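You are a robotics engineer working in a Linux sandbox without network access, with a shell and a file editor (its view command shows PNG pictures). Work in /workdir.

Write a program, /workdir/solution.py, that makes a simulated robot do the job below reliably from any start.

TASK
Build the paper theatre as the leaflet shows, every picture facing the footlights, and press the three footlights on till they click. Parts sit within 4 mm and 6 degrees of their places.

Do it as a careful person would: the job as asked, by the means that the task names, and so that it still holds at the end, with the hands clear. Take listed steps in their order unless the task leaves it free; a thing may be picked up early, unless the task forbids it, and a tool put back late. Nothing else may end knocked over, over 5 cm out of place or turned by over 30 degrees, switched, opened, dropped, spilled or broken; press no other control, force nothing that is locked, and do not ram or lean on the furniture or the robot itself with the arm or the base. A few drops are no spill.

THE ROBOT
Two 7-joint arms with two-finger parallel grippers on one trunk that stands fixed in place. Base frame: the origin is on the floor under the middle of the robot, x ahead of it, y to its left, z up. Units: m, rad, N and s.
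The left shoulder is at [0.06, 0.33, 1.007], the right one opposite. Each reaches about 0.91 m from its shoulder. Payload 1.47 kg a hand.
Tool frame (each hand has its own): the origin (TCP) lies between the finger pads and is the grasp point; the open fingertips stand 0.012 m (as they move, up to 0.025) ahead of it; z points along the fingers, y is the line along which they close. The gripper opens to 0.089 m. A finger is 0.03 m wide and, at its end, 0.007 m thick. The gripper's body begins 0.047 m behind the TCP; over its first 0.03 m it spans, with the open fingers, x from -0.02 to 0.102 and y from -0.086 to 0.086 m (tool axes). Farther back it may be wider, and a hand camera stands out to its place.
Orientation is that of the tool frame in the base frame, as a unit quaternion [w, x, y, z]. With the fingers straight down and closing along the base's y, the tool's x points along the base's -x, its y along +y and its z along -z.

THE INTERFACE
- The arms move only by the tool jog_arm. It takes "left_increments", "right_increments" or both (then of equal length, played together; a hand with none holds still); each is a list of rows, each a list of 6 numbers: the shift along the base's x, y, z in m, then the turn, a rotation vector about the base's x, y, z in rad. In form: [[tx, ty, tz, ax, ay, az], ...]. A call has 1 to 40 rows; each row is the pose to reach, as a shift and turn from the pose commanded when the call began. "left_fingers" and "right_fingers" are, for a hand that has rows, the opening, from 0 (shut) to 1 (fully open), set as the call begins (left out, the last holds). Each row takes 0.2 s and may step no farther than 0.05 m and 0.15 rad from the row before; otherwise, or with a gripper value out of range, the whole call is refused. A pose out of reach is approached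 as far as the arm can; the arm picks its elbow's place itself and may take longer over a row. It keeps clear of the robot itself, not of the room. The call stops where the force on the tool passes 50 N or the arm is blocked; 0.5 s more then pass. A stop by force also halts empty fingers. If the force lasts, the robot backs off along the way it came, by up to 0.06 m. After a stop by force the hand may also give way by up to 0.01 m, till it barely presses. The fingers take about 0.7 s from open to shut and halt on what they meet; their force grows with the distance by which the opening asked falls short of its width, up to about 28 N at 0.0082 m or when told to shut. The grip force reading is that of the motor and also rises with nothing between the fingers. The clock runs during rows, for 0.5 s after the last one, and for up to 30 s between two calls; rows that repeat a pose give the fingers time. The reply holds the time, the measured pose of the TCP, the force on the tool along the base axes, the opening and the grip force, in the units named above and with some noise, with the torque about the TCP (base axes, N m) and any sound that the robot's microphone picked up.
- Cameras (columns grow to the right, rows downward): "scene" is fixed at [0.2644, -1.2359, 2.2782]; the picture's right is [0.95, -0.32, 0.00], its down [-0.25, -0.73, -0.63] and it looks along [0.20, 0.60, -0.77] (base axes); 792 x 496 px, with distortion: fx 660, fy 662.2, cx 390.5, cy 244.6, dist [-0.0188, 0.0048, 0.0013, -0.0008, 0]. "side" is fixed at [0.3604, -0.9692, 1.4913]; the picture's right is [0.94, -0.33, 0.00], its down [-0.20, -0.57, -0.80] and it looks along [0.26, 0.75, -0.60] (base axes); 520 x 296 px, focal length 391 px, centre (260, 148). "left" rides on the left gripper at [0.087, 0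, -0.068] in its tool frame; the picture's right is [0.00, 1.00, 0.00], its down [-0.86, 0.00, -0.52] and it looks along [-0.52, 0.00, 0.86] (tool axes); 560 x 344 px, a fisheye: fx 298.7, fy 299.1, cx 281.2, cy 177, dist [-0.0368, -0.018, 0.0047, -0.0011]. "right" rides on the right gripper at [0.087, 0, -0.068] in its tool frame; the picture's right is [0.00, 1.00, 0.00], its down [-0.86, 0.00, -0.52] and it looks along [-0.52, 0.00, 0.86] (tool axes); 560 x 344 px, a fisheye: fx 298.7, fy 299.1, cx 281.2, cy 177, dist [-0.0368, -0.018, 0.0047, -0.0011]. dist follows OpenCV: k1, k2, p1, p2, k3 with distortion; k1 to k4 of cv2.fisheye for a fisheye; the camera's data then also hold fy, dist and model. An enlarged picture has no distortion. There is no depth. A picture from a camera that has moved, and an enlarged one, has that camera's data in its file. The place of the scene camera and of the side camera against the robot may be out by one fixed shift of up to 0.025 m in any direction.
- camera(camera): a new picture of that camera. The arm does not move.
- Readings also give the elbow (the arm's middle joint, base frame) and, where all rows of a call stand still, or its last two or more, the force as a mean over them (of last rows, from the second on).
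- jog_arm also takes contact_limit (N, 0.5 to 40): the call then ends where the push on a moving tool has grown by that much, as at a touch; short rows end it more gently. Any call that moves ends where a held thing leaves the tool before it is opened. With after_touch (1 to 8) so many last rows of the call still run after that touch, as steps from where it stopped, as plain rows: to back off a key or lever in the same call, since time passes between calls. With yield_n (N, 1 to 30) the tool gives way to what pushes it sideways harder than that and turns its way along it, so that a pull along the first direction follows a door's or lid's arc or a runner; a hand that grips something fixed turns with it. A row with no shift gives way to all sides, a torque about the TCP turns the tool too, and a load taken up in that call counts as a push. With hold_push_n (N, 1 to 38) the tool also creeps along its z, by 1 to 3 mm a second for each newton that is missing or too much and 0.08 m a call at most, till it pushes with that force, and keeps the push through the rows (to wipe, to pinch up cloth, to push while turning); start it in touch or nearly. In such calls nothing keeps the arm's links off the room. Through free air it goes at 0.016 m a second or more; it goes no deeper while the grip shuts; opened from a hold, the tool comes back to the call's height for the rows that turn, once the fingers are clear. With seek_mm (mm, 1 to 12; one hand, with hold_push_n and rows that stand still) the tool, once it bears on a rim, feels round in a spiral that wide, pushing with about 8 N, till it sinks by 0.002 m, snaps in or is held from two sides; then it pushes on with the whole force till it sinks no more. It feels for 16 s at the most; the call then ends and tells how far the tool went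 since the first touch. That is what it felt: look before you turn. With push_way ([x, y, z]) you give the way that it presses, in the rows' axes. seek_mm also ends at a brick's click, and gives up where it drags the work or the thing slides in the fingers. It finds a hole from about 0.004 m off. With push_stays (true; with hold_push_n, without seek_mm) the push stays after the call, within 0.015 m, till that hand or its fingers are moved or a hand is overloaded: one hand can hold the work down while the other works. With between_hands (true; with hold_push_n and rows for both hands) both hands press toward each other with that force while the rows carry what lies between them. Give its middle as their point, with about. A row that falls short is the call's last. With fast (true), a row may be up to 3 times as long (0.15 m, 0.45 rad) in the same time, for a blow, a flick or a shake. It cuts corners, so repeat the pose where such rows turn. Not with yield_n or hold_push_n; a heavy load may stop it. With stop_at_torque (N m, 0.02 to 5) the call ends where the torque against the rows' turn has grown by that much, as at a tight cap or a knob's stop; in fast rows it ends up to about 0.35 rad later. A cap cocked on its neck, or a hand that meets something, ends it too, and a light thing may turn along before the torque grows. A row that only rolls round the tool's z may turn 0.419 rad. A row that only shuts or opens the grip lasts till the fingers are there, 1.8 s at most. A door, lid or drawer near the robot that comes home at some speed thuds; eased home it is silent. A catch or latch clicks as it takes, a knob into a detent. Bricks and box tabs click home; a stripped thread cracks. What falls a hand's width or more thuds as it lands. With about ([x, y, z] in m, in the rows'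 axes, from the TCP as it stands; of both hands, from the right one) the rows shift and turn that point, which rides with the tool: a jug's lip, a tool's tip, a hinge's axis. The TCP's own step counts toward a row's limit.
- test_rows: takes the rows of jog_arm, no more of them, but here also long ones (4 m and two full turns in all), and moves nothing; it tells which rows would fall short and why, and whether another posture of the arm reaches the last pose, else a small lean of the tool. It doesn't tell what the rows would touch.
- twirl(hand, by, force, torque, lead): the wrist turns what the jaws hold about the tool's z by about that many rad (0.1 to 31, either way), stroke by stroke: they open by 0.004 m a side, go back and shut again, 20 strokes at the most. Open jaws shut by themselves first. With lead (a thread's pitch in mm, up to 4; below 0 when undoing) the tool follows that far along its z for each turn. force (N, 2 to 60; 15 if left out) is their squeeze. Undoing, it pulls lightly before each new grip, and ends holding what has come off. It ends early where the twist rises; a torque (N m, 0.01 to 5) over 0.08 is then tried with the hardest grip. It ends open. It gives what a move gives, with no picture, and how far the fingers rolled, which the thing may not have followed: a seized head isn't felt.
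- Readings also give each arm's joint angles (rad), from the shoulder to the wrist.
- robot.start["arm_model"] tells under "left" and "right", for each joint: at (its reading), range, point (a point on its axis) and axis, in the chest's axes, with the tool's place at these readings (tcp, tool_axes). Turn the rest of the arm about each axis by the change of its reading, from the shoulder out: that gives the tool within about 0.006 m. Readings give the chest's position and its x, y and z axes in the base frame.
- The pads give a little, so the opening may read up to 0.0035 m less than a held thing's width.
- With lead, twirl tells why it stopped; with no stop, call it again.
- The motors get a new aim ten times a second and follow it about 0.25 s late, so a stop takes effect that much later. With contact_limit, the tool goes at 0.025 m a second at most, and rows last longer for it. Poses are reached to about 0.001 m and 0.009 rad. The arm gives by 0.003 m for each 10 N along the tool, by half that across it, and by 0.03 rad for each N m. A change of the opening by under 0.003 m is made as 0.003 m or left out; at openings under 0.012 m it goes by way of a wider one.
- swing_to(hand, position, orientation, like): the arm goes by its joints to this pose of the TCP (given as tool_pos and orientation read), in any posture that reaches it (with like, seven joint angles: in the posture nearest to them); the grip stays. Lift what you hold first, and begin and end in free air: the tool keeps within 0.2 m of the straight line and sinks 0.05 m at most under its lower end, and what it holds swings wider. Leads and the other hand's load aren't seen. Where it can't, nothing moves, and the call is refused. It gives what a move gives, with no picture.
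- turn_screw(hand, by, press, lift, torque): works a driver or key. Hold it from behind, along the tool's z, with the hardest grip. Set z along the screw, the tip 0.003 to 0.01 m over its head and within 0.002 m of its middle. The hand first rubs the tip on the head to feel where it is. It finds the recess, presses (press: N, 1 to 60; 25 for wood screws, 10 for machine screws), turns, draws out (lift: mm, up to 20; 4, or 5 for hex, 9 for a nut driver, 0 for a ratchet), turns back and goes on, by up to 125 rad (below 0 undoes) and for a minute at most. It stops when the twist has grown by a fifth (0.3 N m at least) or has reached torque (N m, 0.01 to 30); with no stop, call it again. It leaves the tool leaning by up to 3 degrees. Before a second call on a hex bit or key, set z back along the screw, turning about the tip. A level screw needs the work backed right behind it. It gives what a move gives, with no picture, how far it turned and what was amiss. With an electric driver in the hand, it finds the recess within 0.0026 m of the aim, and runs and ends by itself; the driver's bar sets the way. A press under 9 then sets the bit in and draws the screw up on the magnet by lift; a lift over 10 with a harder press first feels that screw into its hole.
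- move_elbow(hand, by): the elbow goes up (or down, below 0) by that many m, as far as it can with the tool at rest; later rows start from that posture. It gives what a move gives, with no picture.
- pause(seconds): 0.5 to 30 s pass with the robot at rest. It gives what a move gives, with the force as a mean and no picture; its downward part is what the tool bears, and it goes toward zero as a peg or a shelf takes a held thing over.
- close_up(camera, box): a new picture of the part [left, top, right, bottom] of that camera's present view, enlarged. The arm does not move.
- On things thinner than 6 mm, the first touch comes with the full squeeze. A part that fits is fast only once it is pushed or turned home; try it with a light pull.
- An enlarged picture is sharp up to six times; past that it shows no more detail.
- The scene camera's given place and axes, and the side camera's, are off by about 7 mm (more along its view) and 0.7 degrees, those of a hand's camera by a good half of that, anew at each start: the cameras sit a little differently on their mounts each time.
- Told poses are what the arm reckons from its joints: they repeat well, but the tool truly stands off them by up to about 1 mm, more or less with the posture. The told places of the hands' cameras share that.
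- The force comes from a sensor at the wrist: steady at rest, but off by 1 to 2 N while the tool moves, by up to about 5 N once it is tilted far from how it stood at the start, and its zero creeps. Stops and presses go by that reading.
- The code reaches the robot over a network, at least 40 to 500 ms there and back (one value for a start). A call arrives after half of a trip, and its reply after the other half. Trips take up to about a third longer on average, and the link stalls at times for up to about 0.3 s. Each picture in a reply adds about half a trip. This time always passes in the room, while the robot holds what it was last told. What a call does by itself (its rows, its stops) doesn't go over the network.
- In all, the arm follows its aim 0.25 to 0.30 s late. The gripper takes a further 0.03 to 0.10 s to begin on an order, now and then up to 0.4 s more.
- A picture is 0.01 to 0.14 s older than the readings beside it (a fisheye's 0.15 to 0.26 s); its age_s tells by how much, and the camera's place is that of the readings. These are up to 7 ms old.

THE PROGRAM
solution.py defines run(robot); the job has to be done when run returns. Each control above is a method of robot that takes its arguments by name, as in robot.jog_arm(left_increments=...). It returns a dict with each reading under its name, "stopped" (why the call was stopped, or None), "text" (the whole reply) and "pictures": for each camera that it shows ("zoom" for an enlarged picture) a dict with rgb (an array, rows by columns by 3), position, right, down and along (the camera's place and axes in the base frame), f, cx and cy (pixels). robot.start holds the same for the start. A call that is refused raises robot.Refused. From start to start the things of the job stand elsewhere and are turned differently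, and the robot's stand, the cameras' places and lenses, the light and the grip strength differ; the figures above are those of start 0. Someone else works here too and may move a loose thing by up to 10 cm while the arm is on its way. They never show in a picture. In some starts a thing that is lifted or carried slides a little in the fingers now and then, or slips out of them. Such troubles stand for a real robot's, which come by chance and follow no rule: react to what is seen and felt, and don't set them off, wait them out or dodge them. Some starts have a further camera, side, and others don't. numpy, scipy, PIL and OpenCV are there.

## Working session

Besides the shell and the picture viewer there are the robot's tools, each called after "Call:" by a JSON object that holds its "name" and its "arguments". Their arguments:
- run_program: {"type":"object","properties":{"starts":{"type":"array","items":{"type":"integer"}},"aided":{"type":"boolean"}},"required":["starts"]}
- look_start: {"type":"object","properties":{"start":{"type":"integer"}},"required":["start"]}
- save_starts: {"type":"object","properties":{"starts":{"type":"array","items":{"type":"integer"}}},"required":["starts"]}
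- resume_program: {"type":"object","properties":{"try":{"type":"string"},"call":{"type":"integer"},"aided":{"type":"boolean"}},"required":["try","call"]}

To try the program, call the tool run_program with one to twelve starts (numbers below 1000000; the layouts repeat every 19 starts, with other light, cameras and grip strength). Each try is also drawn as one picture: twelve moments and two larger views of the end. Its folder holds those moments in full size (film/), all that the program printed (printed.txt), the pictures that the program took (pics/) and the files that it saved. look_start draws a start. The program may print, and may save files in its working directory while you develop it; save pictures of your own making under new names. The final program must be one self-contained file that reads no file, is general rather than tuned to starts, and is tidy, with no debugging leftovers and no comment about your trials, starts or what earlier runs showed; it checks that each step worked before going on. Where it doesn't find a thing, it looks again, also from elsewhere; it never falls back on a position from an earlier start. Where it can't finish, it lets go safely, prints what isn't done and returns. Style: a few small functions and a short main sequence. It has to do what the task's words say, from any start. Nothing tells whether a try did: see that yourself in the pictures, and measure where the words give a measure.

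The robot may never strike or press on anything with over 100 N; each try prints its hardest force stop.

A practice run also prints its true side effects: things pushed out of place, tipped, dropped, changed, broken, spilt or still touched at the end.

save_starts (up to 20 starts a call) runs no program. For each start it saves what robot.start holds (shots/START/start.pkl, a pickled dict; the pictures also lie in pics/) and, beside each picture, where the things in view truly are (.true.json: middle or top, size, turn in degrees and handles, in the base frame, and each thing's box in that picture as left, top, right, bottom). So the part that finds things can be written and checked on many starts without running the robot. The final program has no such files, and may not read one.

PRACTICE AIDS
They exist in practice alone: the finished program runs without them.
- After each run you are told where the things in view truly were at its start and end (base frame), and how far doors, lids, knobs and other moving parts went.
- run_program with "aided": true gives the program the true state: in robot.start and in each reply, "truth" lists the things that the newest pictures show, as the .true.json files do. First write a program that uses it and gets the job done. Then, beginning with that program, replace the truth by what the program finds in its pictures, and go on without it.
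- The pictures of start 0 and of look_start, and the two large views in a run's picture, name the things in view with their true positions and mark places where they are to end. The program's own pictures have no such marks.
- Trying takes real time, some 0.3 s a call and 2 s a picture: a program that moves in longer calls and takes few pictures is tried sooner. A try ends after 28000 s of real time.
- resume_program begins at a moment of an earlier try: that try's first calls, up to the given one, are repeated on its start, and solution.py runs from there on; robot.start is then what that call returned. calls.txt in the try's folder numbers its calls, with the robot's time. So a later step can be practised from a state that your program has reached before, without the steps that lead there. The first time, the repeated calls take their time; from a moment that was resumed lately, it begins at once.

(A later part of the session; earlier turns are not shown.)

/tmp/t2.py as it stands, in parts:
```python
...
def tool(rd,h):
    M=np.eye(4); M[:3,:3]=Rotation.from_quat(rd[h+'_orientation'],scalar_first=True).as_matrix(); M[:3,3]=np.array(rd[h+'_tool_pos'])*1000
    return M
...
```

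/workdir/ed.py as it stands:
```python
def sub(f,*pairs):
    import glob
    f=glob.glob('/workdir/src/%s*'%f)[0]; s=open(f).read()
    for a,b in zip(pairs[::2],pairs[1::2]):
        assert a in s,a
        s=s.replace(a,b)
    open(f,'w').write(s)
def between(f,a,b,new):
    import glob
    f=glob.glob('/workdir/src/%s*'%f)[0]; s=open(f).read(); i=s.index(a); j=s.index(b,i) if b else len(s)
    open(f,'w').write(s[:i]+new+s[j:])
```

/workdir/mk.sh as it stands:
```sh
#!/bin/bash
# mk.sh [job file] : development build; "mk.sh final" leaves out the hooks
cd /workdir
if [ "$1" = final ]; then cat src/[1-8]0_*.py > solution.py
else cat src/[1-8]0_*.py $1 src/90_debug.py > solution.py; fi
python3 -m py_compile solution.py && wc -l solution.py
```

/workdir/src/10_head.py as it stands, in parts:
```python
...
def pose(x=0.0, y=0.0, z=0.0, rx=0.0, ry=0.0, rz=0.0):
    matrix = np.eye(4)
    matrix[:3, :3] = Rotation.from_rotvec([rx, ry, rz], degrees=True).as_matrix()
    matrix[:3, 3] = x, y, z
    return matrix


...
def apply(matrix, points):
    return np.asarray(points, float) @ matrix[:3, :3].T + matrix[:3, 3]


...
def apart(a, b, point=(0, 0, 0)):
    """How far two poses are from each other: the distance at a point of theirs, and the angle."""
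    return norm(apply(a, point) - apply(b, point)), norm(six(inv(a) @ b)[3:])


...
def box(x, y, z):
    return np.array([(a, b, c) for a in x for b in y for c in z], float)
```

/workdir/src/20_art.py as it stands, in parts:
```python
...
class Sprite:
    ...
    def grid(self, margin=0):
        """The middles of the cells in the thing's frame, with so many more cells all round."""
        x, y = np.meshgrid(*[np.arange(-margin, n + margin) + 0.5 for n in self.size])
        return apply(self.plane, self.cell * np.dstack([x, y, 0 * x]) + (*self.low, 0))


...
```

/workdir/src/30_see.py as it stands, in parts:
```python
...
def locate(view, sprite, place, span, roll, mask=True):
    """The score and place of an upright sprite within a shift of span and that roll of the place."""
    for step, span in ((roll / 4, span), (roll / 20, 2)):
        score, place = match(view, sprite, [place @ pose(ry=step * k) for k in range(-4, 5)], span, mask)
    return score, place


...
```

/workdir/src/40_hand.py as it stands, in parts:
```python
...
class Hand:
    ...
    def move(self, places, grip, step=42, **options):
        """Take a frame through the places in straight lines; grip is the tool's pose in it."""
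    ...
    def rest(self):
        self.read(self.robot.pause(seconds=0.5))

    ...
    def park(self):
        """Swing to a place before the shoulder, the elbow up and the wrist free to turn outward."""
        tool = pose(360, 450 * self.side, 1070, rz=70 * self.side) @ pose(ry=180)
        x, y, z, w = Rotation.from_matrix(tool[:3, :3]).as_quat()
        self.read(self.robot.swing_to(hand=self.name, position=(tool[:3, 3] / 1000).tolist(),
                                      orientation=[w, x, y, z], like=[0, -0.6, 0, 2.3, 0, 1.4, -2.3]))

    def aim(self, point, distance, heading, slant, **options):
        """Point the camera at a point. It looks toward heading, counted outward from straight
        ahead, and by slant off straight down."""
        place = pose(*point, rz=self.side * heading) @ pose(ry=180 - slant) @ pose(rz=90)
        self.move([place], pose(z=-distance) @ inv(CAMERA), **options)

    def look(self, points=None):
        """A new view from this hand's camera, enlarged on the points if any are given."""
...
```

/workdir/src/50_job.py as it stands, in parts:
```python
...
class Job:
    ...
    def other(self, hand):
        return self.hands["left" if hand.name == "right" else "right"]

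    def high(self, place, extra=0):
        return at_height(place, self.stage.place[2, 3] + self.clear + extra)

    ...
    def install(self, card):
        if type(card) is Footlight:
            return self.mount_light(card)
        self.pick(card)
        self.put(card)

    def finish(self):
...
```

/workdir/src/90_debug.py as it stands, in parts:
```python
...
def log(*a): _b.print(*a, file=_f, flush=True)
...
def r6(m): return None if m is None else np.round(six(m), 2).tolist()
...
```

```bash
cd /workdir && cat src/50_job.py src/90_debug.py
```

```text
# ----------------------------------------------------------------------------------------- the job

TABLE_MIDDLE = np.array([650.0, -100.0, 770.0])  # where the search for the stage begins
LOOKOUTS = [(25, 30), (90, 10), (50, 45), (140, 20)]  # heading and slant of the views of a search
CLEAR = 160  # height over the stage at which things pass over all that stands
SWEEP = 55  # how far the line between the hands may swing from left-right as they turn the stage
ARM_GIVE = 10  # by how much a hand lags when it drags a board


class Job:
    def __init__(self, robot):
        self.robot = robot
        self.clear, self.leans = CLEAR, []
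        self.hands = {name: Hand(robot, name) for name in ("right", "left")}
        self.stage, self.racks, self.beam, self.cards = unpack()

    def other(self, hand):
        return self.hands["left" if hand.name == "right" else "right"]

    def high(self, place, extra=0):
        return at_height(place, self.stage.place[2, 3] + self.clear + extra)

    # finding things

    def guesses(self, hand, board, near, turns):
        """Rough places of a board, each seen from elsewhere."""
        for heading, slant in LOOKOUTS:
            hand.aim(near, 420, heading, slant, gap=89)
            yield match(hand.look(), board.sprite, [pose(*near, rz=turn) for turn in turns], 220)[1]

    def calibrate(self, hand):
        """Find the stage, and by it the true pose of the hand's camera."""
        stage = self.stage
        near = TABLE_MIDDLE if stage.place is None else stage.place[:3, 3]
        for guess in self.guesses(hand, stage, near, range(0, 360, 6)):
            sightings = []
            for heading, slant in ((10, 55), (90, 25), (160, 10), (90, -15)):
                hand.aim(guess[:3, 3], 350, heading, slant)
                hand.rest()
                view = hand.look(apply(guess, stage.corners * 1.1))
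                places = [guess @ pose(z=z, rz=turn) for z in range(-24, 25, 8) for turn in (-3, 0, 3)]
                score, place = match(view, stage.sprite, places, 60)
                place = fit(view, stage, place, range(6)) if score > 0.6 else None
                if place is None or sightings and apart(place, sightings[0][1])[0] > 25:
                    break
                sightings.append((view, place))
            else:
                hand.mount, stage.place = solve_mount(sightings, stage)
                return
        raise Trouble("the stage was not found")

    def find(self, hand, board, near):
        turns = range(0, 360, 6) if board is self.stage else range(-132, -47, 6)
        for guess in self.guesses(hand, board, near, turns):
            hand.aim(guess[:3, 3], 350, 90, 0)
            view = hand.look(apply(guess, board.corners * 1.2))
            _, place = match(view, board.sprite, [guess @ pose(rz=turn) for turn in range(-8, 9, 2)], 50)
            place = fit(view, board, place)
            if place is not None:
                board.place = place
                return
        raise Trouble(f"the {board.name} was not found")

    def still_there(self, hand, board):
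        """Refine a board's place from where the hand is. If it has been moved, seek it anew."""
        place = fit(hand.look(apply(board.place, board.edges()[:, :3])), board, board.place)
        if place is None:
            self.find(hand, board, board.place[:3, 3])
            return False
        board.place = place
        return True

    def sort_cards(self, hand):
        """See which card stands in which slot of the hand's rack."""
        rack = self.racks[hand.name]
        cards = [card for card in self.cards if card.hand == hand.name and type(card) is Card]
        hand.aim(apply(rack.place, (0, 0, 30)), 350, 35, 48, gap=89)
        view = hand.look(apply(rack.place, box((-110, 110), (-95, 95), (0, 130))))
        scores = [[match(view, card.sprite, [rack.place @ pose(*slot)], 4, card.sprite.grid()[..., 2] > 4)[0]
                   for slot in rack.slots] for card in cards]
        for i, j in zip(*linear_sum_assignment(scores, maximize=True)):
            cards[i].source = rack.slots[j]
            log(cards[i].name, rack.slots[j], round(scores[i][j], 2), np.round(sorted(scores[i])[-2:], 2))

    # making room

    def drag(self, hand, spot, shift):
        """Press the shut fingers on a spot of a board and draw it along."""
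        grip = from_above(hand.name)
        hand.move([self.high(spot), spot @ pose(z=8)], grip, gap=0)
        hand.move([spot @ pose(z=-6)], grip, contact_limit=4)
        touch = hand.tool @ inv(grip)
        end = pose(*shift + ARM_GIVE * unit(shift)) @ touch
        hand.move([touch] * 5 + [end], grip, step=8, hold_push_n=26)
        hand.move([self.high(hand.tool @ inv(grip), 20)], grip)

    def lane(self):
        """The y of the two racks' inner edges, left and right."""
        return [apply(self.racks[name].place, (125 * side, -50, 0))[1]
                for name, side in (("left", 1), ("right", -1))]

    def draw_racks(self):
        """Draw each rack near enough for its hand, and aside if the stage has no room to turn."""
        left, right = self.lane()
        aside = max(0, norm(self.stage.size) + 10 - (left - right)) / 2
        if abs(yaw(self.stage.place) + 90) < 25:
            aside = 0
        for name, hand in self.hands.items():
            rack = self.racks[name]
            tools = [rack.place @ pose(*card.source, card.depth + 2, rx=1) @ card.grip
                     for card in self.cards if card.hand == name and type(card) is Card]
            nearer = np.clip(1.2 * max(map(hand.excess, tools)) + 3, 0, 38)
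            if nearer > 3 or aside > 1:
                self.drag(hand, rack.place @ pose(27, -58), (-nearer, aside * hand.side, 0))
                self.find(hand, rack, rack.place[:3, 3])
                hand.park()

    def swivel(self, turn):
        """Turn the stage about its middle, as far as one stroke goes: the two hands push on
        opposite sides, near opposite corners."""
        start, sense = self.stage.place, np.sign(turn)
        width, depth = self.stage.size / 2
        faces = [pose(rz=90 * k) @ pose(*spot, -7) for k, spot in
                 enumerate([(width, 55 * sense), (depth, 85 * sense)] * 2)]
        offsets = [(start @ face - start)[:2, 3] for face in faces]
        rooms = [(SWEEP + sense * np.degrees(np.arctan2(x, y))) % 360 for x, y in offsets]
        room, k = max((room, k) for k, room in enumerate(rooms) if room < 2 * SWEEP + 5)
        angles = np.linspace(-14, min(abs(turn), room), 36) * sense
        paths = {}
        for name, face in (("left", faces[k]), ("right", faces[k - 2])):
            sides = [start @ pose(rz=angle) @ face for angle in angles]
            paths[self.hands[name]] = [pose(*apply(side, (np.abs(side[:2, 0]) @ (15, 8.5), 0, 0)))
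                                       for side in sides]
        grip, rows = from_above("left"), {}
        for hand, path in paths.items():
            hand.move([self.high(path[0]), path[0] @ pose(z=25)], grip, gap=0)
            hand.move([path[0]], grip, contact_limit=5)
            rows |= hand.rows([hand.within_reach(place, grip) for place in path + path[-2:-5:-1]])
        if not any(hand.reply["stopped"] for hand in paths):
            reply = self.robot.jog_arm(**rows)
            log('SWIVEL', angles[-1], reply['text'].replace('\n', ' | ')[:900])
            for hand in paths:
                hand.read(reply)
        for hand in paths:
            hand.move([self.high(hand.tool, 25)], pose())
            hand.park()

    def face_stage(self):
        """Bring the stage between the racks' front halves, its footlight side to the robot."""
        hand, stage = self.hands["right"], self.stage
        goal = pose(self.front, np.mean(self.lane()), stage.place[2, 3], rz=-90)
        for _ in range(9):
            distance, angle = apart(stage.place, goal)
            if distance > 12:
                shift = (goal - stage.place)[:3, 3]
                self.drag(hand, pose(*stage.place[:3, 3] + 40 * unit(shift), rz=-90), shift)
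            elif angle > 3:
                self.swivel(yaw(inv(stage.place) @ goal))
            else:
                return
            self.find(hand, stage, goal[:3, 3])
            log('STAGE', r6(stage.place), 'goal', r6(goal)[:2])
        raise Trouble("the stage could not be turned to face the robot")

    def set_up(self):
        for hand in self.hands.values():
            hand.park()
        for name, hand in self.hands.items():
            self.calibrate(hand)
            self.find(hand, self.racks[name], self.stage.place[:3, 3] + (0, 280 * hand.side, -10.5))
            self.sort_cards(hand)
            hand.park()
        self.front = min(rack.place[0, 3] for rack in self.racks.values()) - 84
        self.draw_racks()
        self.face_stage()
        self.hands["right"].park()

    # cards

    def watch(self, hand):
        """Put the hand's camera before the stage, out of the other arm's way."""
        x, y, z = self.stage.place[:3, 3]
        hand.aim((x + 70, y + hand.side * max(120, 0.35 * abs(hand.shoulder[1] - y)), z), 412, 5, 58, gap=0)

    def front_view(self, watcher, top):
        """The watcher's view of the stage up to that height, set right by the stage's edges; None
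        if the stage is not where it was."""
        stage = self.stage
        view = watcher.look(apply(stage.place, [*stage.corners, (-110, -36, top), (110, -36, top)]))
        seen = fit(view, stage, stage.place, (0, 1, 2, 5))
        if seen is None or max(apart(seen, stage.place, corner)[0] for corner in stage.corners) > 10:
            return None
        view.camera = stage.place @ inv(seen) @ view.camera
        return view

    def grasp(self, part, place, room=19):
        """Shut the fingers on a part at this place. Gives the tool's pose in the part's frame."""
        hand = self.hands[part.hand]
        hand.fingers(part.width + room)
        hand.move([place @ pose(z=part.height - part.tip + 16)], part.grip)
        hand.move([place], part.grip, contact_limit=6)
        hand.fingers(0)
        log('GRIP', part.name, r6(inv(place) @ hand.tool @ inv(part.grip)), round(hand.excess(place @ part.grip)))
        if not hand.holds(part.width):
            raise Trouble('missed')
        return inv(place) @ hand.tool

    def pick(self, card):
        hand, holder = self.hands[card.hand], self.racks[card.hand]
        if card.name == "beam":
            self.beam.place, card.source = holder.place @ pose(0, 35, 20), (0, 0, -20)
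            holder = self.beam
        self.watch(self.other(hand))
        for _ in range(3):
            hand.move([self.high(holder.place @ pose(*card.source), -card.tip)], card.grip, gap=60)
            if self.still_there(hand, holder):
                break
        source = holder.place @ pose(*card.source)
        grip = self.grasp(card, source)
        hand.move([source @ pose(z=card.depth + 4)], grip, step=6)
        hand.move([self.high(source, card.depth)], card.grip)
        if not hand.holds(card.width):
            raise Trouble('lost at pick')

    def put(self, card):
        hand, stage = self.hands[card.hand], self.stage
        watcher = self.other(hand)
        seat = pose(*card.slot) @ card.tilt
        hover = seat @ pose(0, -6, card.depth + 14)
        top = hover[2, 3] + card.height + 12
        grip = card.grip
        hand.move([self.high(stage.place @ hover, card.depth)], grip)
        for _ in range(3):
            hand.move([stage.place @ hover], grip)
            hand.rest()
            if not hand.holds(card.width):
                raise Trouble('lost on the way')
            place = fit(hand.look(apply(stage.place, stage.edges()[:, :3])), stage, stage.place)
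            log('OWN', card.name, r6(place))
            if place is not None and apart(place, stage.place)[0] < 5:
                stage.place = place
            view = self.front_view(watcher, top)
            if view is None:
                raise Trouble('stage moved')
            local = apply(inv(grip), card.sprite.grid())
            mask = (np.abs(local[..., 0]) > 22) | (local[..., 2] > FINGERTIP + 6)
            score, seen = locate(view, card.sprite, hand.tool @ inv(grip), 11, 12, mask)
            log('HELD', card.name, round(score, 2), r6(card.grip @ inv(hand.tool) @ seen))
            if score > 0.45:
                grip = inv(seen) @ hand.tool
            if hand.insert(stage.place @ seat @ self.sway(card) @ pose(z=card.drop), grip, card.depth - card.drop):
                break
        else:
            raise Trouble('not in')
        hand.settle(stage.place @ seat, grip)
        hand.fingers(card.width + 6)
        if card.drop > 9:
            tip = stage.place @ pose(*card.slot) @ pose(8, 3, 61, rx=15)
            hand.move([tip], from_above(hand.name), step=3)
            hand.move([tip @ pose(z=30)], from_above(hand.name))
        place = hand.tool @ inv(grip)
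        hand.move([place @ pose(z=card.height - card.tip + 14)], grip, step=12)
        self.clear = max(CLEAR, seat[2, 3] + card.height + 17)
        aside = stage.place @ pose(-170 * hand.side, 0)
        hand.move([self.high(place @ pose(y=-6), -card.tip), self.high(aside, -card.tip)], grip)
        upright = stage.place @ pose(*card.slot)
        view = self.front_view(watcher, top)
        if view is None:
            raise Trouble('stage moved')
        mask = card.sprite.grid()[..., 2] > 1
        score, seen = locate(view, card.sprite, upright, 16, 8, mask)
        log('SEATED', card.name, round(score, 2), r6(inv(upright) @ seen))
        if "pillar" in card.name:
            _, seen = match(view, card.sprite, [upright @ pose(rx=k / 4) for k in range(-12, 13)], 3, mask)
            self.leans.append(six(inv(upright) @ seen)[3])
            log('LEAN', self.leans)
        stage.holes.pop(card.slot, None)

    def sway(self, card):
        """How far the seat of the beam or of the crest is off, since the pillars may lean."""
        if card.name == "beam":
            left, right = (-2.3 * lean * (abs(lean) > 1.2) for lean in self.leans)
            return pose(y=(left + right) / 2, rz=np.degrees((right - left) / 188))
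        if card.name == "crest":
            top = self.stage.place @ pose(*card.slot)
            seen = fit(self.hands[card.hand].look(apply(top, self.beam.corners)), self.beam, top)
            if seen is not None:
                return inv(top) @ seen
        return pose()

    # footlights

    def see_light(self, light, place, span):
        hand = self.hands[light.hand]
        view = hand.look(apply(place, box((-span - 12, span + 12), (-span - 12, span + 12), (0, 20))))
        return match(view, light.sprite, [place], span)

    def mount_light(self, light):
        hand, stage = self.hands[light.hand], self.stage
        source = self.racks[hand.name].place @ pose(*light.source)
        if light.slot[0] < 0:
            for each in self.hands.values():
                each.park()
            hand.move([self.high(source)], light.grip)
        hand.move([source @ pose(z=45)], light.grip, gap=60)
        score, source = self.see_light(light, source, 20)
        if score < 0.6:
            raise Trouble('no footlight')
        grip = self.grasp(light, source)
        corner = stage.place @ pose((inv(stage.place) @ source)[0, 3], -70, 14)
        hand.move([source @ pose(z=25), corner, stage.place @ pose(*light.slot, 14)], grip)
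        hand.rest()
        place = fit(hand.look(apply(stage.place, stage.corners)), stage, stage.place)
        if place is None:
            raise Trouble('stage moved')
        stage.place = place
        seat = stage.place @ pose(*light.slot)
        score, seen = self.see_light(light, hand.tool @ inv(grip), 7)
        log('HELD', light.name, round(score, 2), r6(grip @ inv(hand.tool) @ seen))
        if score < 0.6:
            raise Trouble('footlight tilted')
        grip = inv(seen) @ hand.tool
        hand.move([seat @ pose(z=9), seat @ pose(z=-9), seat], grip, step=2.5, contact_limit=28)
        if "snap" not in hand.reply["text"]:
            raise Trouble('no click')
        hand.fingers(light.width + 8)
        hand.move([seat @ pose(0, -2, 26)], grip, step=10)
        score, seen = self.see_light(light, seat, 7)
        log('SEATED', light.name, round(score, 2), r6(inv(seat) @ seen))
        hand.move([corner @ pose(z=12)], grip)

    def install(self, card):
        if type(card) is Footlight:
            return self.mount_light(card)
        self.pick(card)
        self.put(card)

    def finish(self):
        hand, stage = self.hands["right"], self.stage
        hand.move([self.high(hand.tool, 40)], pose())
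        hand.park()
        top = stage.place @ pose(0, -36, 143)
        hand.aim(top[:3, 3], 250, 90, 0, gap=89)
        hand.rest()
        view = hand.look(apply(top, self.beam.corners * (1.05, 8, 1)))
        stage.place = fit(view, stage, stage.place)
        top = stage.place @ pose(0, -36, 143)
        log('PORTAL', r6(inv(top) @ fit(view, self.beam, top)))
        hand.park()


def build(job):
    while job.cards:
        job.install(job.cards[0])
        del job.cards[0]
    job.finish()


def run(robot):
    job = Job(robot)
    job.set_up()
    build(job)


# ---- development hooks
import pickle as _pk, builtins as _b, time as _t, inspect as _in, traceback as _tb
_f = open('log.txt', 'w'); _n = [0]; _calls = [0]; _truth = [None]
def log(*a): _b.print(*a, file=_f, flush=True)
def print(*a): log('PRINT', *a); _b.print(*a)
def r6(m): return None if m is None else np.round(six(m), 2).tolist()
def _who(): return '/'.join(f.function for f in _in.stack(0)[2:8] if f.function not in ('move', 'play', '_play', 'run', '_run', '<listcomp>', '<lambda>', '<module>', 'main', '_run_code', '_run_module_as_main', 'build', 'attempt', 'install', '_install', 'set_up'))
_play0 = Hand.play
def _play(s, tools, gap=None, **o):
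    ok = _play0(s, tools, gap, **o); r = s.reply; h = s.name
    e = np.r_[(s.tool - tools[-1])[:3, 3], six(s.tool @ inv(tools[-1]))[3:]]
    log(f"  #{_calls[0]} t{r['clock']} {h[0]} {_who()} n{len(tools)} at", np.round(s.tool[:3, 3], 1).tolist(), 'e', np.round(e, 1).tolist(), 'F', r[h + '_wrist_force'], 'gap', round(s.gap, 1), r[h + '_gripper_force'], 'q', np.round(r[h + '_joint angles'], 1).tolist(), (r['stopped'] or '')[:18])
    text = ' | '.join(l for l in r['text'].split('\n') if l and 'as was asked' not in l and not l.startswith(('left_', 'right_', 'left joints', 'right joints', 'chest', 'clock', 'truth', 'stops so far')))
    if text: log('     TEXT', text[:400])
    return ok
Hand.play = _play
_look0 = Hand.look
def _look(s, points=None):
    v = _look0(s, points); _n[0] += 1; v.id = _n[0]
    p = dict(v.picture); p['rgb'] = cv2.imencode('.png', p['rgb'])[1]
    _pk.dump(dict(picture=p, camera=v.camera, hand=s.name, tool=s.tool, mount=s.mount, who=_who(), truth=_truth[0]), open(f'v{v.id}.pkl', 'wb'))
    log(f'  #{_calls[0]} view {v.id} {s.name[0]} {_who()}', v.rgb.shape[:2])
    return v
Hand.look = _look
_fit0 = fit
def fit(view, board, place, *a, **k):
    out = _fit0(view, board, place, *a, **k)
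    log(f'   fit v{getattr(view, "id", 0)} {board.name}', 'from', r6(place), 'moved', None if out is None else r6(inv(place) @ out))
    return out
_match0 = match
def match(view, sprite, places, span, *a, **k):
    out = _match0(view, sprite, places, span, *a, **k)
    if 'sort' not in _who() and 'locate' not in _who(): log(f'   match v{getattr(view, "id", 0)} {_who()} {out[0]:.2f}', r6(out[1]), 'off', r6(inv(places[len(places) // 2]) @ out[1]))
    return out
class _Spy:
    def __init__(s, r):
        s._r = r; s.start = r.start; s.Refused = r.Refused
        if 'FROM' in globals():
            s.start = {**_pk.load(open(f'/workdir/shots/{FROM}/start.pkl', 'rb')), **{k: v for k, v in r.start.items() if k != 'pictures'}}
    def __getattr__(s, n):
        def call(**k):
            _calls[0] += 1; r = getattr(s._r, n)(**k); _truth[0] = r.get('truth') or _truth[0]; return r
        return call
import copy as _cp
def _state(o): return {k: v for k, v in o.__dict__.items() if k in ('place', 'holes', 'source', 'mount', 'front', 'clear', 'leans')}
_install0 = Job.install
def _install(s, part):
    log('=====', part.name, _calls[0])
    _pk.dump(dict(job=_state(s), stage=_state(s.stage), racks={k: _state(v) for k, v in s.racks.items()}, hands={k: _state(v) for k, v in s.hands.items()}, parts={p.name: _state(p) for p in s.cards}, first=part.name), open(f'ck{_calls[0]}.pkl', 'wb'))
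    return _install0(s, part)
Job.install = _install
def restore(robot, path):
    job = Job(robot); d = _pk.load(open('/workdir/runs/' + path + '.pkl', 'rb')); _calls[0] = int(path.split('ck')[-1])
    job.__dict__.update(d['job']); job.stage.__dict__.update(d['stage'])
    for k in job.hands: job.hands[k].__dict__.update(d['hands'][k]); job.racks[k].__dict__.update(d['racks'][k])
    while job.cards[0].name != d['first']: del job.cards[0]
    for p in job.cards: p.__dict__.update(d['parts'].get(p.name, {}))
    return job
_run = run
def run(robot):
    t = _t.time()
    try: _run(_Spy(robot))
    except Exception: log(_tb.format_exc()); print(_tb.format_exc().split('\n')[-2])
    log('real', round(_t.time() - t), 'cpu', round(_t.process_time()))
```

```bash
cd /workdir; cat design.py; cat ik.py; cat e.py; ls runs | tail -30; du -sh runs; df -h . | tail -1
```

```text
import sys; sys.path+=['/workdir/src']
from shapes import *; from vis0 import pose,apply,inv
import json
CL={n:cloud(n) for n in OUT}
def half(x,s,w):
    a=abs(x); h=np.full(x.shape,-99.)
    def put(m,v): h[m]=np.maximum(h,v)[m]
    o=(w-3)/2
    put((a<16)&(s>-1)&(s<41),8.5+o)
    hull=np.interp(s,[0,9.5,57,70],[8.5,15.5,33,35])
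    put((a<16)&(s>0)&(s<70),8.5+o+(hull-8.5)*np.clip((16-a)/8,0,1))
    put((a<14.5)&(s>40)&(s<72),23+o)
    put((a<7.5)&(s>56)&(s<110),np.interp(s,[56,60.5,63,110],[33,52,54,42])+o*0.7)
    put((s>70)&(a<np.interp(s,[70,80,170],[21,24,39])),np.interp(s,[70,80,150,185],[45,51,49,40]))
    put((x>-63)&(x<0)&(s>104)&(s<147),17)
    put(np.hypot(x-87,s-100)<19,13)
    return h
def grip(gx,gz,lean,side):
    # tip frame in card frame: lean>0 = hand toward +u ; side=+1 camera toward +u
    m=np.eye(4); m[:3,:3]=[[side,0,0],[0,-side,0],[0,0,-1]]
    return pose(gx,0,gz,0,lean,0)@m
def pen(T,pts,w):
    if not len(pts): return -99
    p=apply(inv(T),pts); return (half(p[:,0],-p[:,2],w)+1.5-abs(p[:,1])).max()
def wrist(T,h):
    S=np.array([60,330 if h=='L' else -330,1007]); z=T[:3,2]; d=S-(T[:3,3]-271.5*z); al=d@z
    return np.hypot(al,np.sqrt(d@d-al*al)-76)
LAY=[]
for s in range(19):
    th=json.load(open(f'shots/{s}/pics/000_scene.true.json'))['things']
    g=lambda n:[t for t in th if t['name'].startswith(n)][0]
    L=pose(*np.array(g('deer')['centre'][:2])*1000,760,0,0,g('deer')['yaw'])@pose(1,30); Rr=pose(*np.array(g('toad')['centre'][:2])*1000,760,0,0,g('toad')['yaw'])@pose(0,32.5)
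    edge=500 if L[0,3]>660 else 450
    LAY.append(dict(L=L,R=Rr,S=pose(edge+95,(L[1,3]+Rr[1,3])/2,770,0,0,-90)))
def study(i,gx,gz,lean,side,pitch=0,up=0,ppitch=0):
    n,h,r,st=PARTS[i]; G=grip(gx,gz,lean,side); z=143 if n=='crest' else 0
    on=np.vstack([np.zeros((0,3))]+[apply(pose(*p[3],-7,-1.7)@pose(0,0,7),CL[p[0]]) for p in PARTS[:i]])
    rk=np.vstack([np.zeros((0,3))]+[apply(pose(*p[2],-7,2 if p[0] in('backdrop','lpillar','roak') else 0)@pose(0,0,7),CL[p[0]]) for p in PARTS[i+1:] if p[1]==h])
    A=pose(*r,-7,ppitch)@pose(0,0,7)@G; B=pose(*st,z,pitch)@pose(0,0,up)@G
    p=apply(inv(G),CL[n]); area=4*((abs(p[:,0])<15)&(p[:,2]<-1.5)&(p[:,2]>-39)).sum()
    print(f'{n:9s}{h} g({gx},{gz}) lean {lean:3d} side {side:2d} area {area:4d} | pen rack {pen(A,rk,12):5.1f} stage {pen(B,on,3):5.1f} open {pen(B,on,8):5.1f} | reach pick {max(wrist(pose(z=16)@l[h]@A,h) for l in LAY):.0f} place {max(wrist(pose(z=18-up)@l["S"]@B,h) for l in LAY):.0f}')
if __name__=='__main__':
    for l in LAY: print(np.round([l['L'][0,3],l['L'][1,3],l['R'][0,3],l['R'][1,3],l['L'][1,3]-l['R'][1,3]-250]),end=' ')
    print()
    for a in (-30,-40,-50): study(0,0,108,a,1,ppitch=2)
    for a in (0,10): study(1,8,47,a,-1,11,11)
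    for a in (0,-20,-35): study(2,0,90,a,1)
    for a in (0,-15,-30,-40): study(3,0,90,a,-1,ppitch=2)
    for a in (-20,-35,-50): study(4,-10,50,a,1,1.5,0,2)
    for a in (-35,-45,-50): study(5,0,98,a,1,1,0,2)
    for a in (-10,0,15,30): study(6,0,96,a,-1,1,0,2)
    for a in (-10,-20,-30): study(7,4,29,a,1,1,0,2)
    for a in (-35,-45,-55): study(8,-8,22,a,1,1,0,2)
    for a in (35,45,55): study(9,8,22,a,-1,1,0,2)
    for a in (0,15,25): study(10,0,20,a,-1,1,0,2)
    for a in (-20,-30,-40): study(11,-1,26,a,1,1,0,2)
    for a in (0,-20,-30): study(12,3,108,a,1,0,0,2)
    for a in (-10,0,15,30): study(13,-3,108,a,-1,0,0,2)
    for a in (-20,-30,-45): study(14,0,17,a,1,0,0,2)
def sweep(i,gx,gz,lean,side,pitch=0,up=0,w=8):
    n,h,r,st=PARTS[i]; G=grip(gx,gz,lean,side); out=[]
    for p in PARTS[:i]:
        on=apply(pose(*p[3],0),CL[p[0]])
        a=max(pen(pose(*st,-3,pitch)@pose(0,0,3+up+l)@G,on,w) for l in range(0,130,2))
        if a>-6: out.append(f'{p[0]} {a:.1f}')
    B=pose(*st,0,pitch)@G
    print(f'{n:9s}{h} g({gx},{gz}) lean {lean} pitch {pitch} up {up}: reach {max(wrist(pose(z=18)@l["S"]@B,h) for l in LAY):.0f}',*out,sep=' | ')
from dev import *
from sol import *
ST=pickle.load(open('/workdir/shots/14/start.pkl','rb'))
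def fk(name,q,allp=False):
    m=ST['arm_model'][name]; T=np.eye(4); P=[]
    for a,p,ax,v in zip(m['at'],m['point'],m['axis'],q):
        p=np.array(p)*1000; P.append(apply(T,p)+(0,0,1007))
        T=T@pose(*p,*np.degrees(v-a)*np.array(ax))@pose(*-p)
    t=np.eye(4); t[:3,3]=np.array(m['tcp'])*1000; t[:3,:3]=Rotation.from_matrix(np.array(m['tool_axes']).T).as_matrix()
    out=pose(z=1007)@T@t
    return (out,P) if allp else out
def ik(name,tool,q0=(0,-0.6,0,2.3,0,1.4,-1)):
    r=np.array(ST['arm_model'][name]['range']); q0=np.array(q0,float)
    s=least_squares(lambda q:np.r_[six(inv(tool)@fk(name,q))*(1,1,1,4,4,4),0.3*(q-q0)],q0,bounds=r.T)
    return s.x,norm(s.fun[:6])
FROM=14
def run(robot):
    job=restore(robot,'018_start14/ck357')
    hand=job.hands['left']
    rack,stage=job.racks['left'],job.stage
    card=job.cards[0]
    job.pick(card)
    hand.move([rack.place@pose(-35,-55,16,rx=-25)],card.grip)
    hand.fingers(70)
    hand.move([job.high(hand.tool,30)],pose())
    c=apply(rack.place,(-35,-50,0))
    hand.aim(c,260,90,0,gap=89); hand.rest()
    v=hand.look(apply(pose(*c),box((-70,70),(-70,70),(0,))))
    s,p=match(v,card.sprite,[pose(*c+(0,0,1.5),rz=a)@pose(rx=-90) for a in range(-120,-60)],40)
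    if s<0.35: return
    flat=p@pose(rx=90)@pose(z=-1.5)
    g=pose(0,-16.5,0,rz=-90)@from_above('right')
    hand.move([job.high(flat),flat@pose(z=12)],g,gap=32)
    hand.move([flat@pose(z=-4)],g,step=1,contact_limit=4)
    z=(inv(flat)@hand.tool@inv(g))[2,3]; log('TOUCH',z)
    flat=flat@pose(z=z+0.6)
    hand.move([flat],g)
    log('CALLS',_calls[0],r6(p),r6(flat))
    for d in DS:
        hand.fingers(24-d); hand.rest()
        log('SQUEEZE',d,hand.gap,hand.reply['left_gripper_force'])
        hand.move([flat@pose(z=12)],g,step=4)
        match(hand.look(apply(flat,box((-40,40),(-40,40),(0,)))),card.sprite,[pose(z=h)@p for h in (0,6,12)],5)
        hand.move([flat],g,step=4)
        hand.fingers(32)
    hand.move([flat@pose(z=60)],g)
DS=(1,2)
014_start7
015_start0
015_start11
015_start8
016_start0
016_start3
016_start8
017_start17
017_start4
017_start9
018_start14
018_start15
018_start4
019_start14
020_start14
021_start14
022_start14
023_start14
024_start19
024_start20
024_start21
024_start23
024_start24
024_start25
024_start29
024_start32
025_start23
026_start23
027_start23
028_start14
1.6G	runs
/dev/vda        252G  3.0G   79G   4% /
```

View /workdir/start0/pics/000_scene.png

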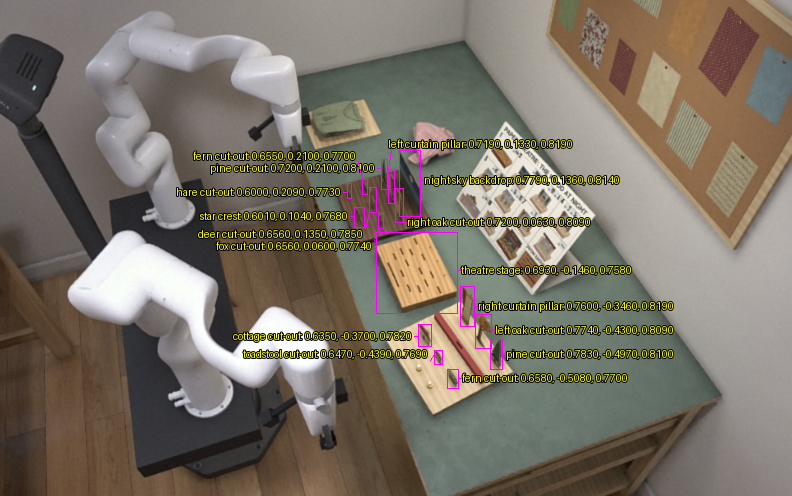

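```bash
cd /workdir && python3 tab.py 24 19 23 24 32; for s in 19 23 24 32; do echo "== $s"; grep -v "fit v\|match v" runs/024_start$s/log.txt | grep -B7 "^Traceback" | cut -c1-330; done; ls runs/024_start23 | head -30; tail -5 runs/024_start23/calls.txt | cut -c1-300
```

```text
--- 19 (L0)
  cottage 131: <heard: thud | stopped in row 5 (right hand): the held thing left the tool; the commanded pose is now the > ! <run_path>.Trouble: stopped in row 5 (right hand): the held thing left the tool; the commanded pose is now the measured one real 618 cpu 27
--- 23 (L4)
  left pine 113: H 0.88 0.5,0.0,-6.5 r0.0
  deer 153: H 0.71 -2.7,-0.0,-3.4 r4.2
  right fern 255: <heard: thud | stopped in row 7 (right hand): the held thing left the tool; the commanded pose is now the > ! <run_path>.Trouble: stopped in row 7 (right hand): the held thing left the tool; the commanded pose is now the measured one real 791 cpu 30
--- 24 (L5)
  cottage 95: <stopped in row 5 (right hand): the held thing left the tool; the commanded pose is now the measured one> ! <run_path>.Trouble: stopped in row 5 (right hand): the held thing left the tool; the commanded pose is now the measured one real 391 cpu 21
--- 32 (L13)
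  right pine 154: H 0.87 1.0,0.0,-4.5 r-0.0
  left oak 217: H 0.78 1.5,0.0,-3.5 r-0.6
  fox 237: H 0.68 0.8,-0.0,-5.0 r-4.2
  left fern 257: <heard: thud> ! <run_path>.Trouble: lost at pick real 908 cpu 32
== 19
  #136 t397.3 r grasp/pick n5 at [601.1, -380.4, 859.4] e [0.0, 0.1, 0.3, -0.1, 0.1, -0.1] F [-0.5, 0.7, 0.1] gap 22.6 0.2 q [-0.1, 0.4, -0.0, 1.9, 0.0, 0.9, -1.8] 
  #137 t399.6 r grasp/pick n2 at [600.9, -380.7, 831.7] e [-0.2, -0.2, -0.4, -0.1, 0.1, -0.1] F [-0.3, 0.6, -0.1] gap 22.6 0.1 q [-0.1, 0.4, -0.0, 1.9, 0.0, 0.8, -1.8] 
  #138 t401.3 r fingers/grasp/pick n2 at [601.2, -380.4, 832.2] e [0.3, 0.3, 0.5, 0.4, -0.0, 0.1] F [-0.6, 0.7, 0.2] gap 3.0 20.4 q [-0.1, 0.4, -0.0, 1.9, 0.0, 0.8, -1.8] 
GRIP cottage [-0.47, 0.16, 0.16, 0.03, 0.32, -0.0] -167
  #139 t403.3 r pick n5 at [601.4, -380.5, 849.9] e [0.2, -0.1, -0.3, -0.2, -0.0, -0.1] F [-0.4, 0.6, -0.2] gap 3.0 20.4 q [-0.1, 0.4, -0.0, 1.9, 0.0, 0.9, -1.8] 
  #140 t405.6 r pick n5 at [600.6, -381.3, 1016.1] e [-0.5, -0.8, 0.2, 0.2, 0.0, -0.1] F [-0.6, 0.7, 0.0] gap 0.0 16.8 q [-0.1, 0.2, -0.0, 1.6, 0.0, 1.3, -1.8] stopped in row 5 (
     TEXT heard: thud | stopped in row 5 (right hand): the held thing left the tool; the commanded pose is now the measured one
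Traceback (most recent call last):
== 23
  #261 t482.6 r grasp/pick n2 at [616.5, -577.2, 798.0] e [0.1, -0.4, -0.7, -0.2, -0.0, -0.2] F [0.4, -0.3, -0.1] gap 22.1 0.0 q [-0.4, 1.3, -0.7, 0.7, 1.2, 1.9, -2.5] 
  #262 t484.1 r fingers/grasp/pick n2 at [616.5, -577.2, 798.0] e [0.0, 0.0, 0.0, 0.4, -0.1, -0.0] F [0.6, -0.2, 0.2] gap 2.9 25.1 q [-0.4, 1.3, -0.7, 0.7, 1.2, 1.9, -2.5] 
GRIP right fern [0.23, 0.24, -0.61, 0.09, 0.26, -0.23] -3
  #263 t485.7 r pick n5 at [616.5, -577.2, 816.5] e [0.0, 0.0, 0.5, 0.0, 0.0, 0.0] F [0.6, -0.2, -0.2] gap 2.9 25.6 q [-0.4, 1.3, -0.7, 0.7, 1.2, 2.0, -2.4] 
  #264 t487.7 r pick n7 at [612.9, -576.2, 984.3] e [-0.4, -0.4, 0.0, -0.2, 0.5, 0.3] F [0.6, -0.3, 0.0] gap 2.9 25.2 q [-0.5, 1.0, -0.7, 0.6, 1.1, 2.1, -2.3] 
  #265 t489.6 r put n9 at [587.9, -338.7, 983.5] e [6.0, -55.3, -0.1, -0.4, -0.0, -0.4] F [0.4, -0.7, -0.2] gap 0.0 21.3 q [0.4, 0.5, -0.9, 1.7, 1.0, 1.7, -2.3] stopped in row 7 (
     TEXT heard: thud | stopped in row 7 (right hand): the held thing left the tool; the commanded pose is now the measured one
Traceback (most recent call last):
== 24
  #99 t233.0 r fingers/grasp/pick n2 at [638.5, -302.5, 955.3] e [-0.2, 0.1, 0.0, -0.1, -0.1, -0.5] F [-0.1, 0.2, -0.3] gap 22.1 0.0 q [-0.1, 0.4, 0.1, 1.6, -0.1, 1.2, -1.5] 
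  #100 t234.7 r grasp/pick n5 at [637.9, -303.6, 857.7] e [-0.5, -0.1, -0.6, 0.0, -0.0, 0.4] F [-0.1, 0.0, -0.5] gap 22.1 0.1 q [-0.1, 0.5, 0.2, 1.7, -0.1, 0.9, -1.5] 
  #101 t236.6 r grasp/pick n2 at [638.2, -303.4, 832.0] e [-0.2, 0.1, 0.7, -0.0, -0.2, -0.1] F [-0.1, 0.1, -0.7] gap 22.1 0.1 q [-0.1, 0.5, 0.2, 1.7, -0.1, 0.9, -1.5] 
  #102 t237.8 r fingers/grasp/pick n2 at [638.2, -303.4, 832.1] e [0.0, 0.0, 0.1, -0.0, -0.0, 0.0] F [0.0, 0.0, -0.7] gap 2.6 22.2 q [-0.1, 0.5, 0.2, 1.7, -0.1, 0.9, -1.5] 
GRIP cottage [-0.14, -0.04, 0.8, 0.16, 0.0, -0.06] -132
  #103 t239.5 r pick n5 at [638.7, -303.2, 850.1] e [0.5, 0.2, 0.0, -0.0, -0.0, 0.0] F [-0.1, 0.3, -0.6] gap 0.0 19.1 q [-0.1, 0.5, 0.2, 1.7, -0.1, 0.9, -1.5] stopped in row 5 (
     TEXT stopped in row 5 (right hand): the held thing left the tool; the commanded pose is now the measured one
Traceback (most recent call last):
== 32
  #262 t565.3 l grasp/pick n5 at [595.5, 186.5, 826.5] e [0.0, 0.1, -0.5, -0.0, 0.1, -0.2] F [-0.1, -0.9, 1.3] gap 22.0 0.0 q [-0.0, 0.5, 0.0, 1.9, 1.0, 1.0, -2.3] 
  #263 t567.4 l grasp/pick n2 at [595.3, 186.2, 798.9] e [-0.2, -0.2, 0.9, -0.0, -0.1, -0.2] F [0.0, -0.9, 1.3] gap 22.0 0.1 q [-0.0, 0.6, 0.1, 1.9, 1.0, 1.0, -2.3] 
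  #264 t569.0 l fingers/grasp/pick n2 at [595.1, 186.2, 798.0] e [-0.2, 0.0, -0.9, -0.0, 0.0, 0.5] F [0.2, -0.9, 1.4] gap 2.7 25.2 q [-0.0, 0.6, 0.1, 1.9, 1.0, 1.0, -2.3] 
GRIP left fern [0.24, -0.18, 0.03, 0.05, -0.0, 0.35] -177
  #265 t570.7 l pick n5 at [595.1, 186.4, 816.0] e [0.0, 0.2, -0.0, 0.0, 0.0, 0.0] F [0.0, -0.9, 1.3] gap 2.7 25.2 q [-0.0, 0.5, 0.1, 1.9, 1.0, 1.0, -2.3] 
  #266 t572.5 l pick n5 at [595.9, 186.1, 983.1] e [0.4, -0.3, 0.6, -0.1, 0.1, -0.3] F [0.0, -0.9, 1.3] gap 0.0 14.5 q [-0.1, 0.3, 0.0, 1.8, 0.9, 1.3, -2.0] 
     TEXT heard: thud
Traceback (most recent call last):
calls.txt
ck113.pkl
ck133.pkl
ck153.pkl
ck173.pkl
ck194.pkl
ck214.pkl
ck235.pkl
ck255.pkl
ck71.pkl
ck91.pkl
film
film.png
log.txt
pics
printed.txt
solution.py
v1.pkl
v10.pkl
v11.pkl
v12.pkl
v13.pkl
v14.pkl
v15.pkl
v16.pkl
v17.pkl
v18.pkl
v19.pkl
v2.pkl
v20.pkl
261 482.6 s jog_arm
262 484.1 s jog_arm
263 485.7 s jog_arm
264 487.7 s jog_arm
265 489.6 s jog_arm
```

```bash
cd /workdir && cp e.py e28.py && python3 - <<'E'
from ed import *
sub('50','if score > 0.6 else None\n                if place is None or sightings','if score > 0.45 else None\n                if place is None or sightings')
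E
cat > e.py <<'E'
def survey(job, card):
    hand=job.hands[card.hand]; rack=job.racks[card.hand]
    c=(hand.tool@inv(card.grip))[:3,3].copy(); log('NOTE drop at',np.round(c),'rack',np.round(apply(inv(rack.place),c)),'stage',np.round(apply(inv(job.stage.place),c))); c[2]=780
    hand.move([job.high(hand.tool,70)],pose())
    job.other(hand).park(); hand.park()
    pts=apply(pose(*c),box((-130,130),(-130,130),(-20,60)))
    vs=[]
    for h,s in ((90,0),(90,35),(35,48)):
        hand.aim(c,350,h,s,gap=89); hand.rest(); vs.append(hand.look(pts))
    log('NOTE views',[v.id for v in vs])
    if type(card) is Footlight: return False
    src=rack.place@pose(*card.source) if card.name!='beam' else job.beam.place@pose(*card.source)
    sc,seen=locate(vs[-1],card.sprite,src,8,8,card.sprite.grid()[...,2]>4)
    log('NOTE own slot',round(sc,2),r6(inv(src)@seen))
    hand.park()
    return sc>0.5 and apart(src,seen)[0]<4
def build(job):
    while job.cards:
        card=job.cards[0]
        try:
            job.install(card)
        except Trouble as t:
            log('NOTE trouble',t)
            hand=job.hands[card.hand]
            if hand.gap>1: raise
            if survey(job,card): continue
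            if 'pillar' in card.name or card.name=='beam':
                job.cards[1:]=[c for c in job.cards[1:] if c.name not in('beam','crest')]
        del job.cards[0]
    job.finish()
E
./mk.sh e.py
```

```text
982 solution.py
```

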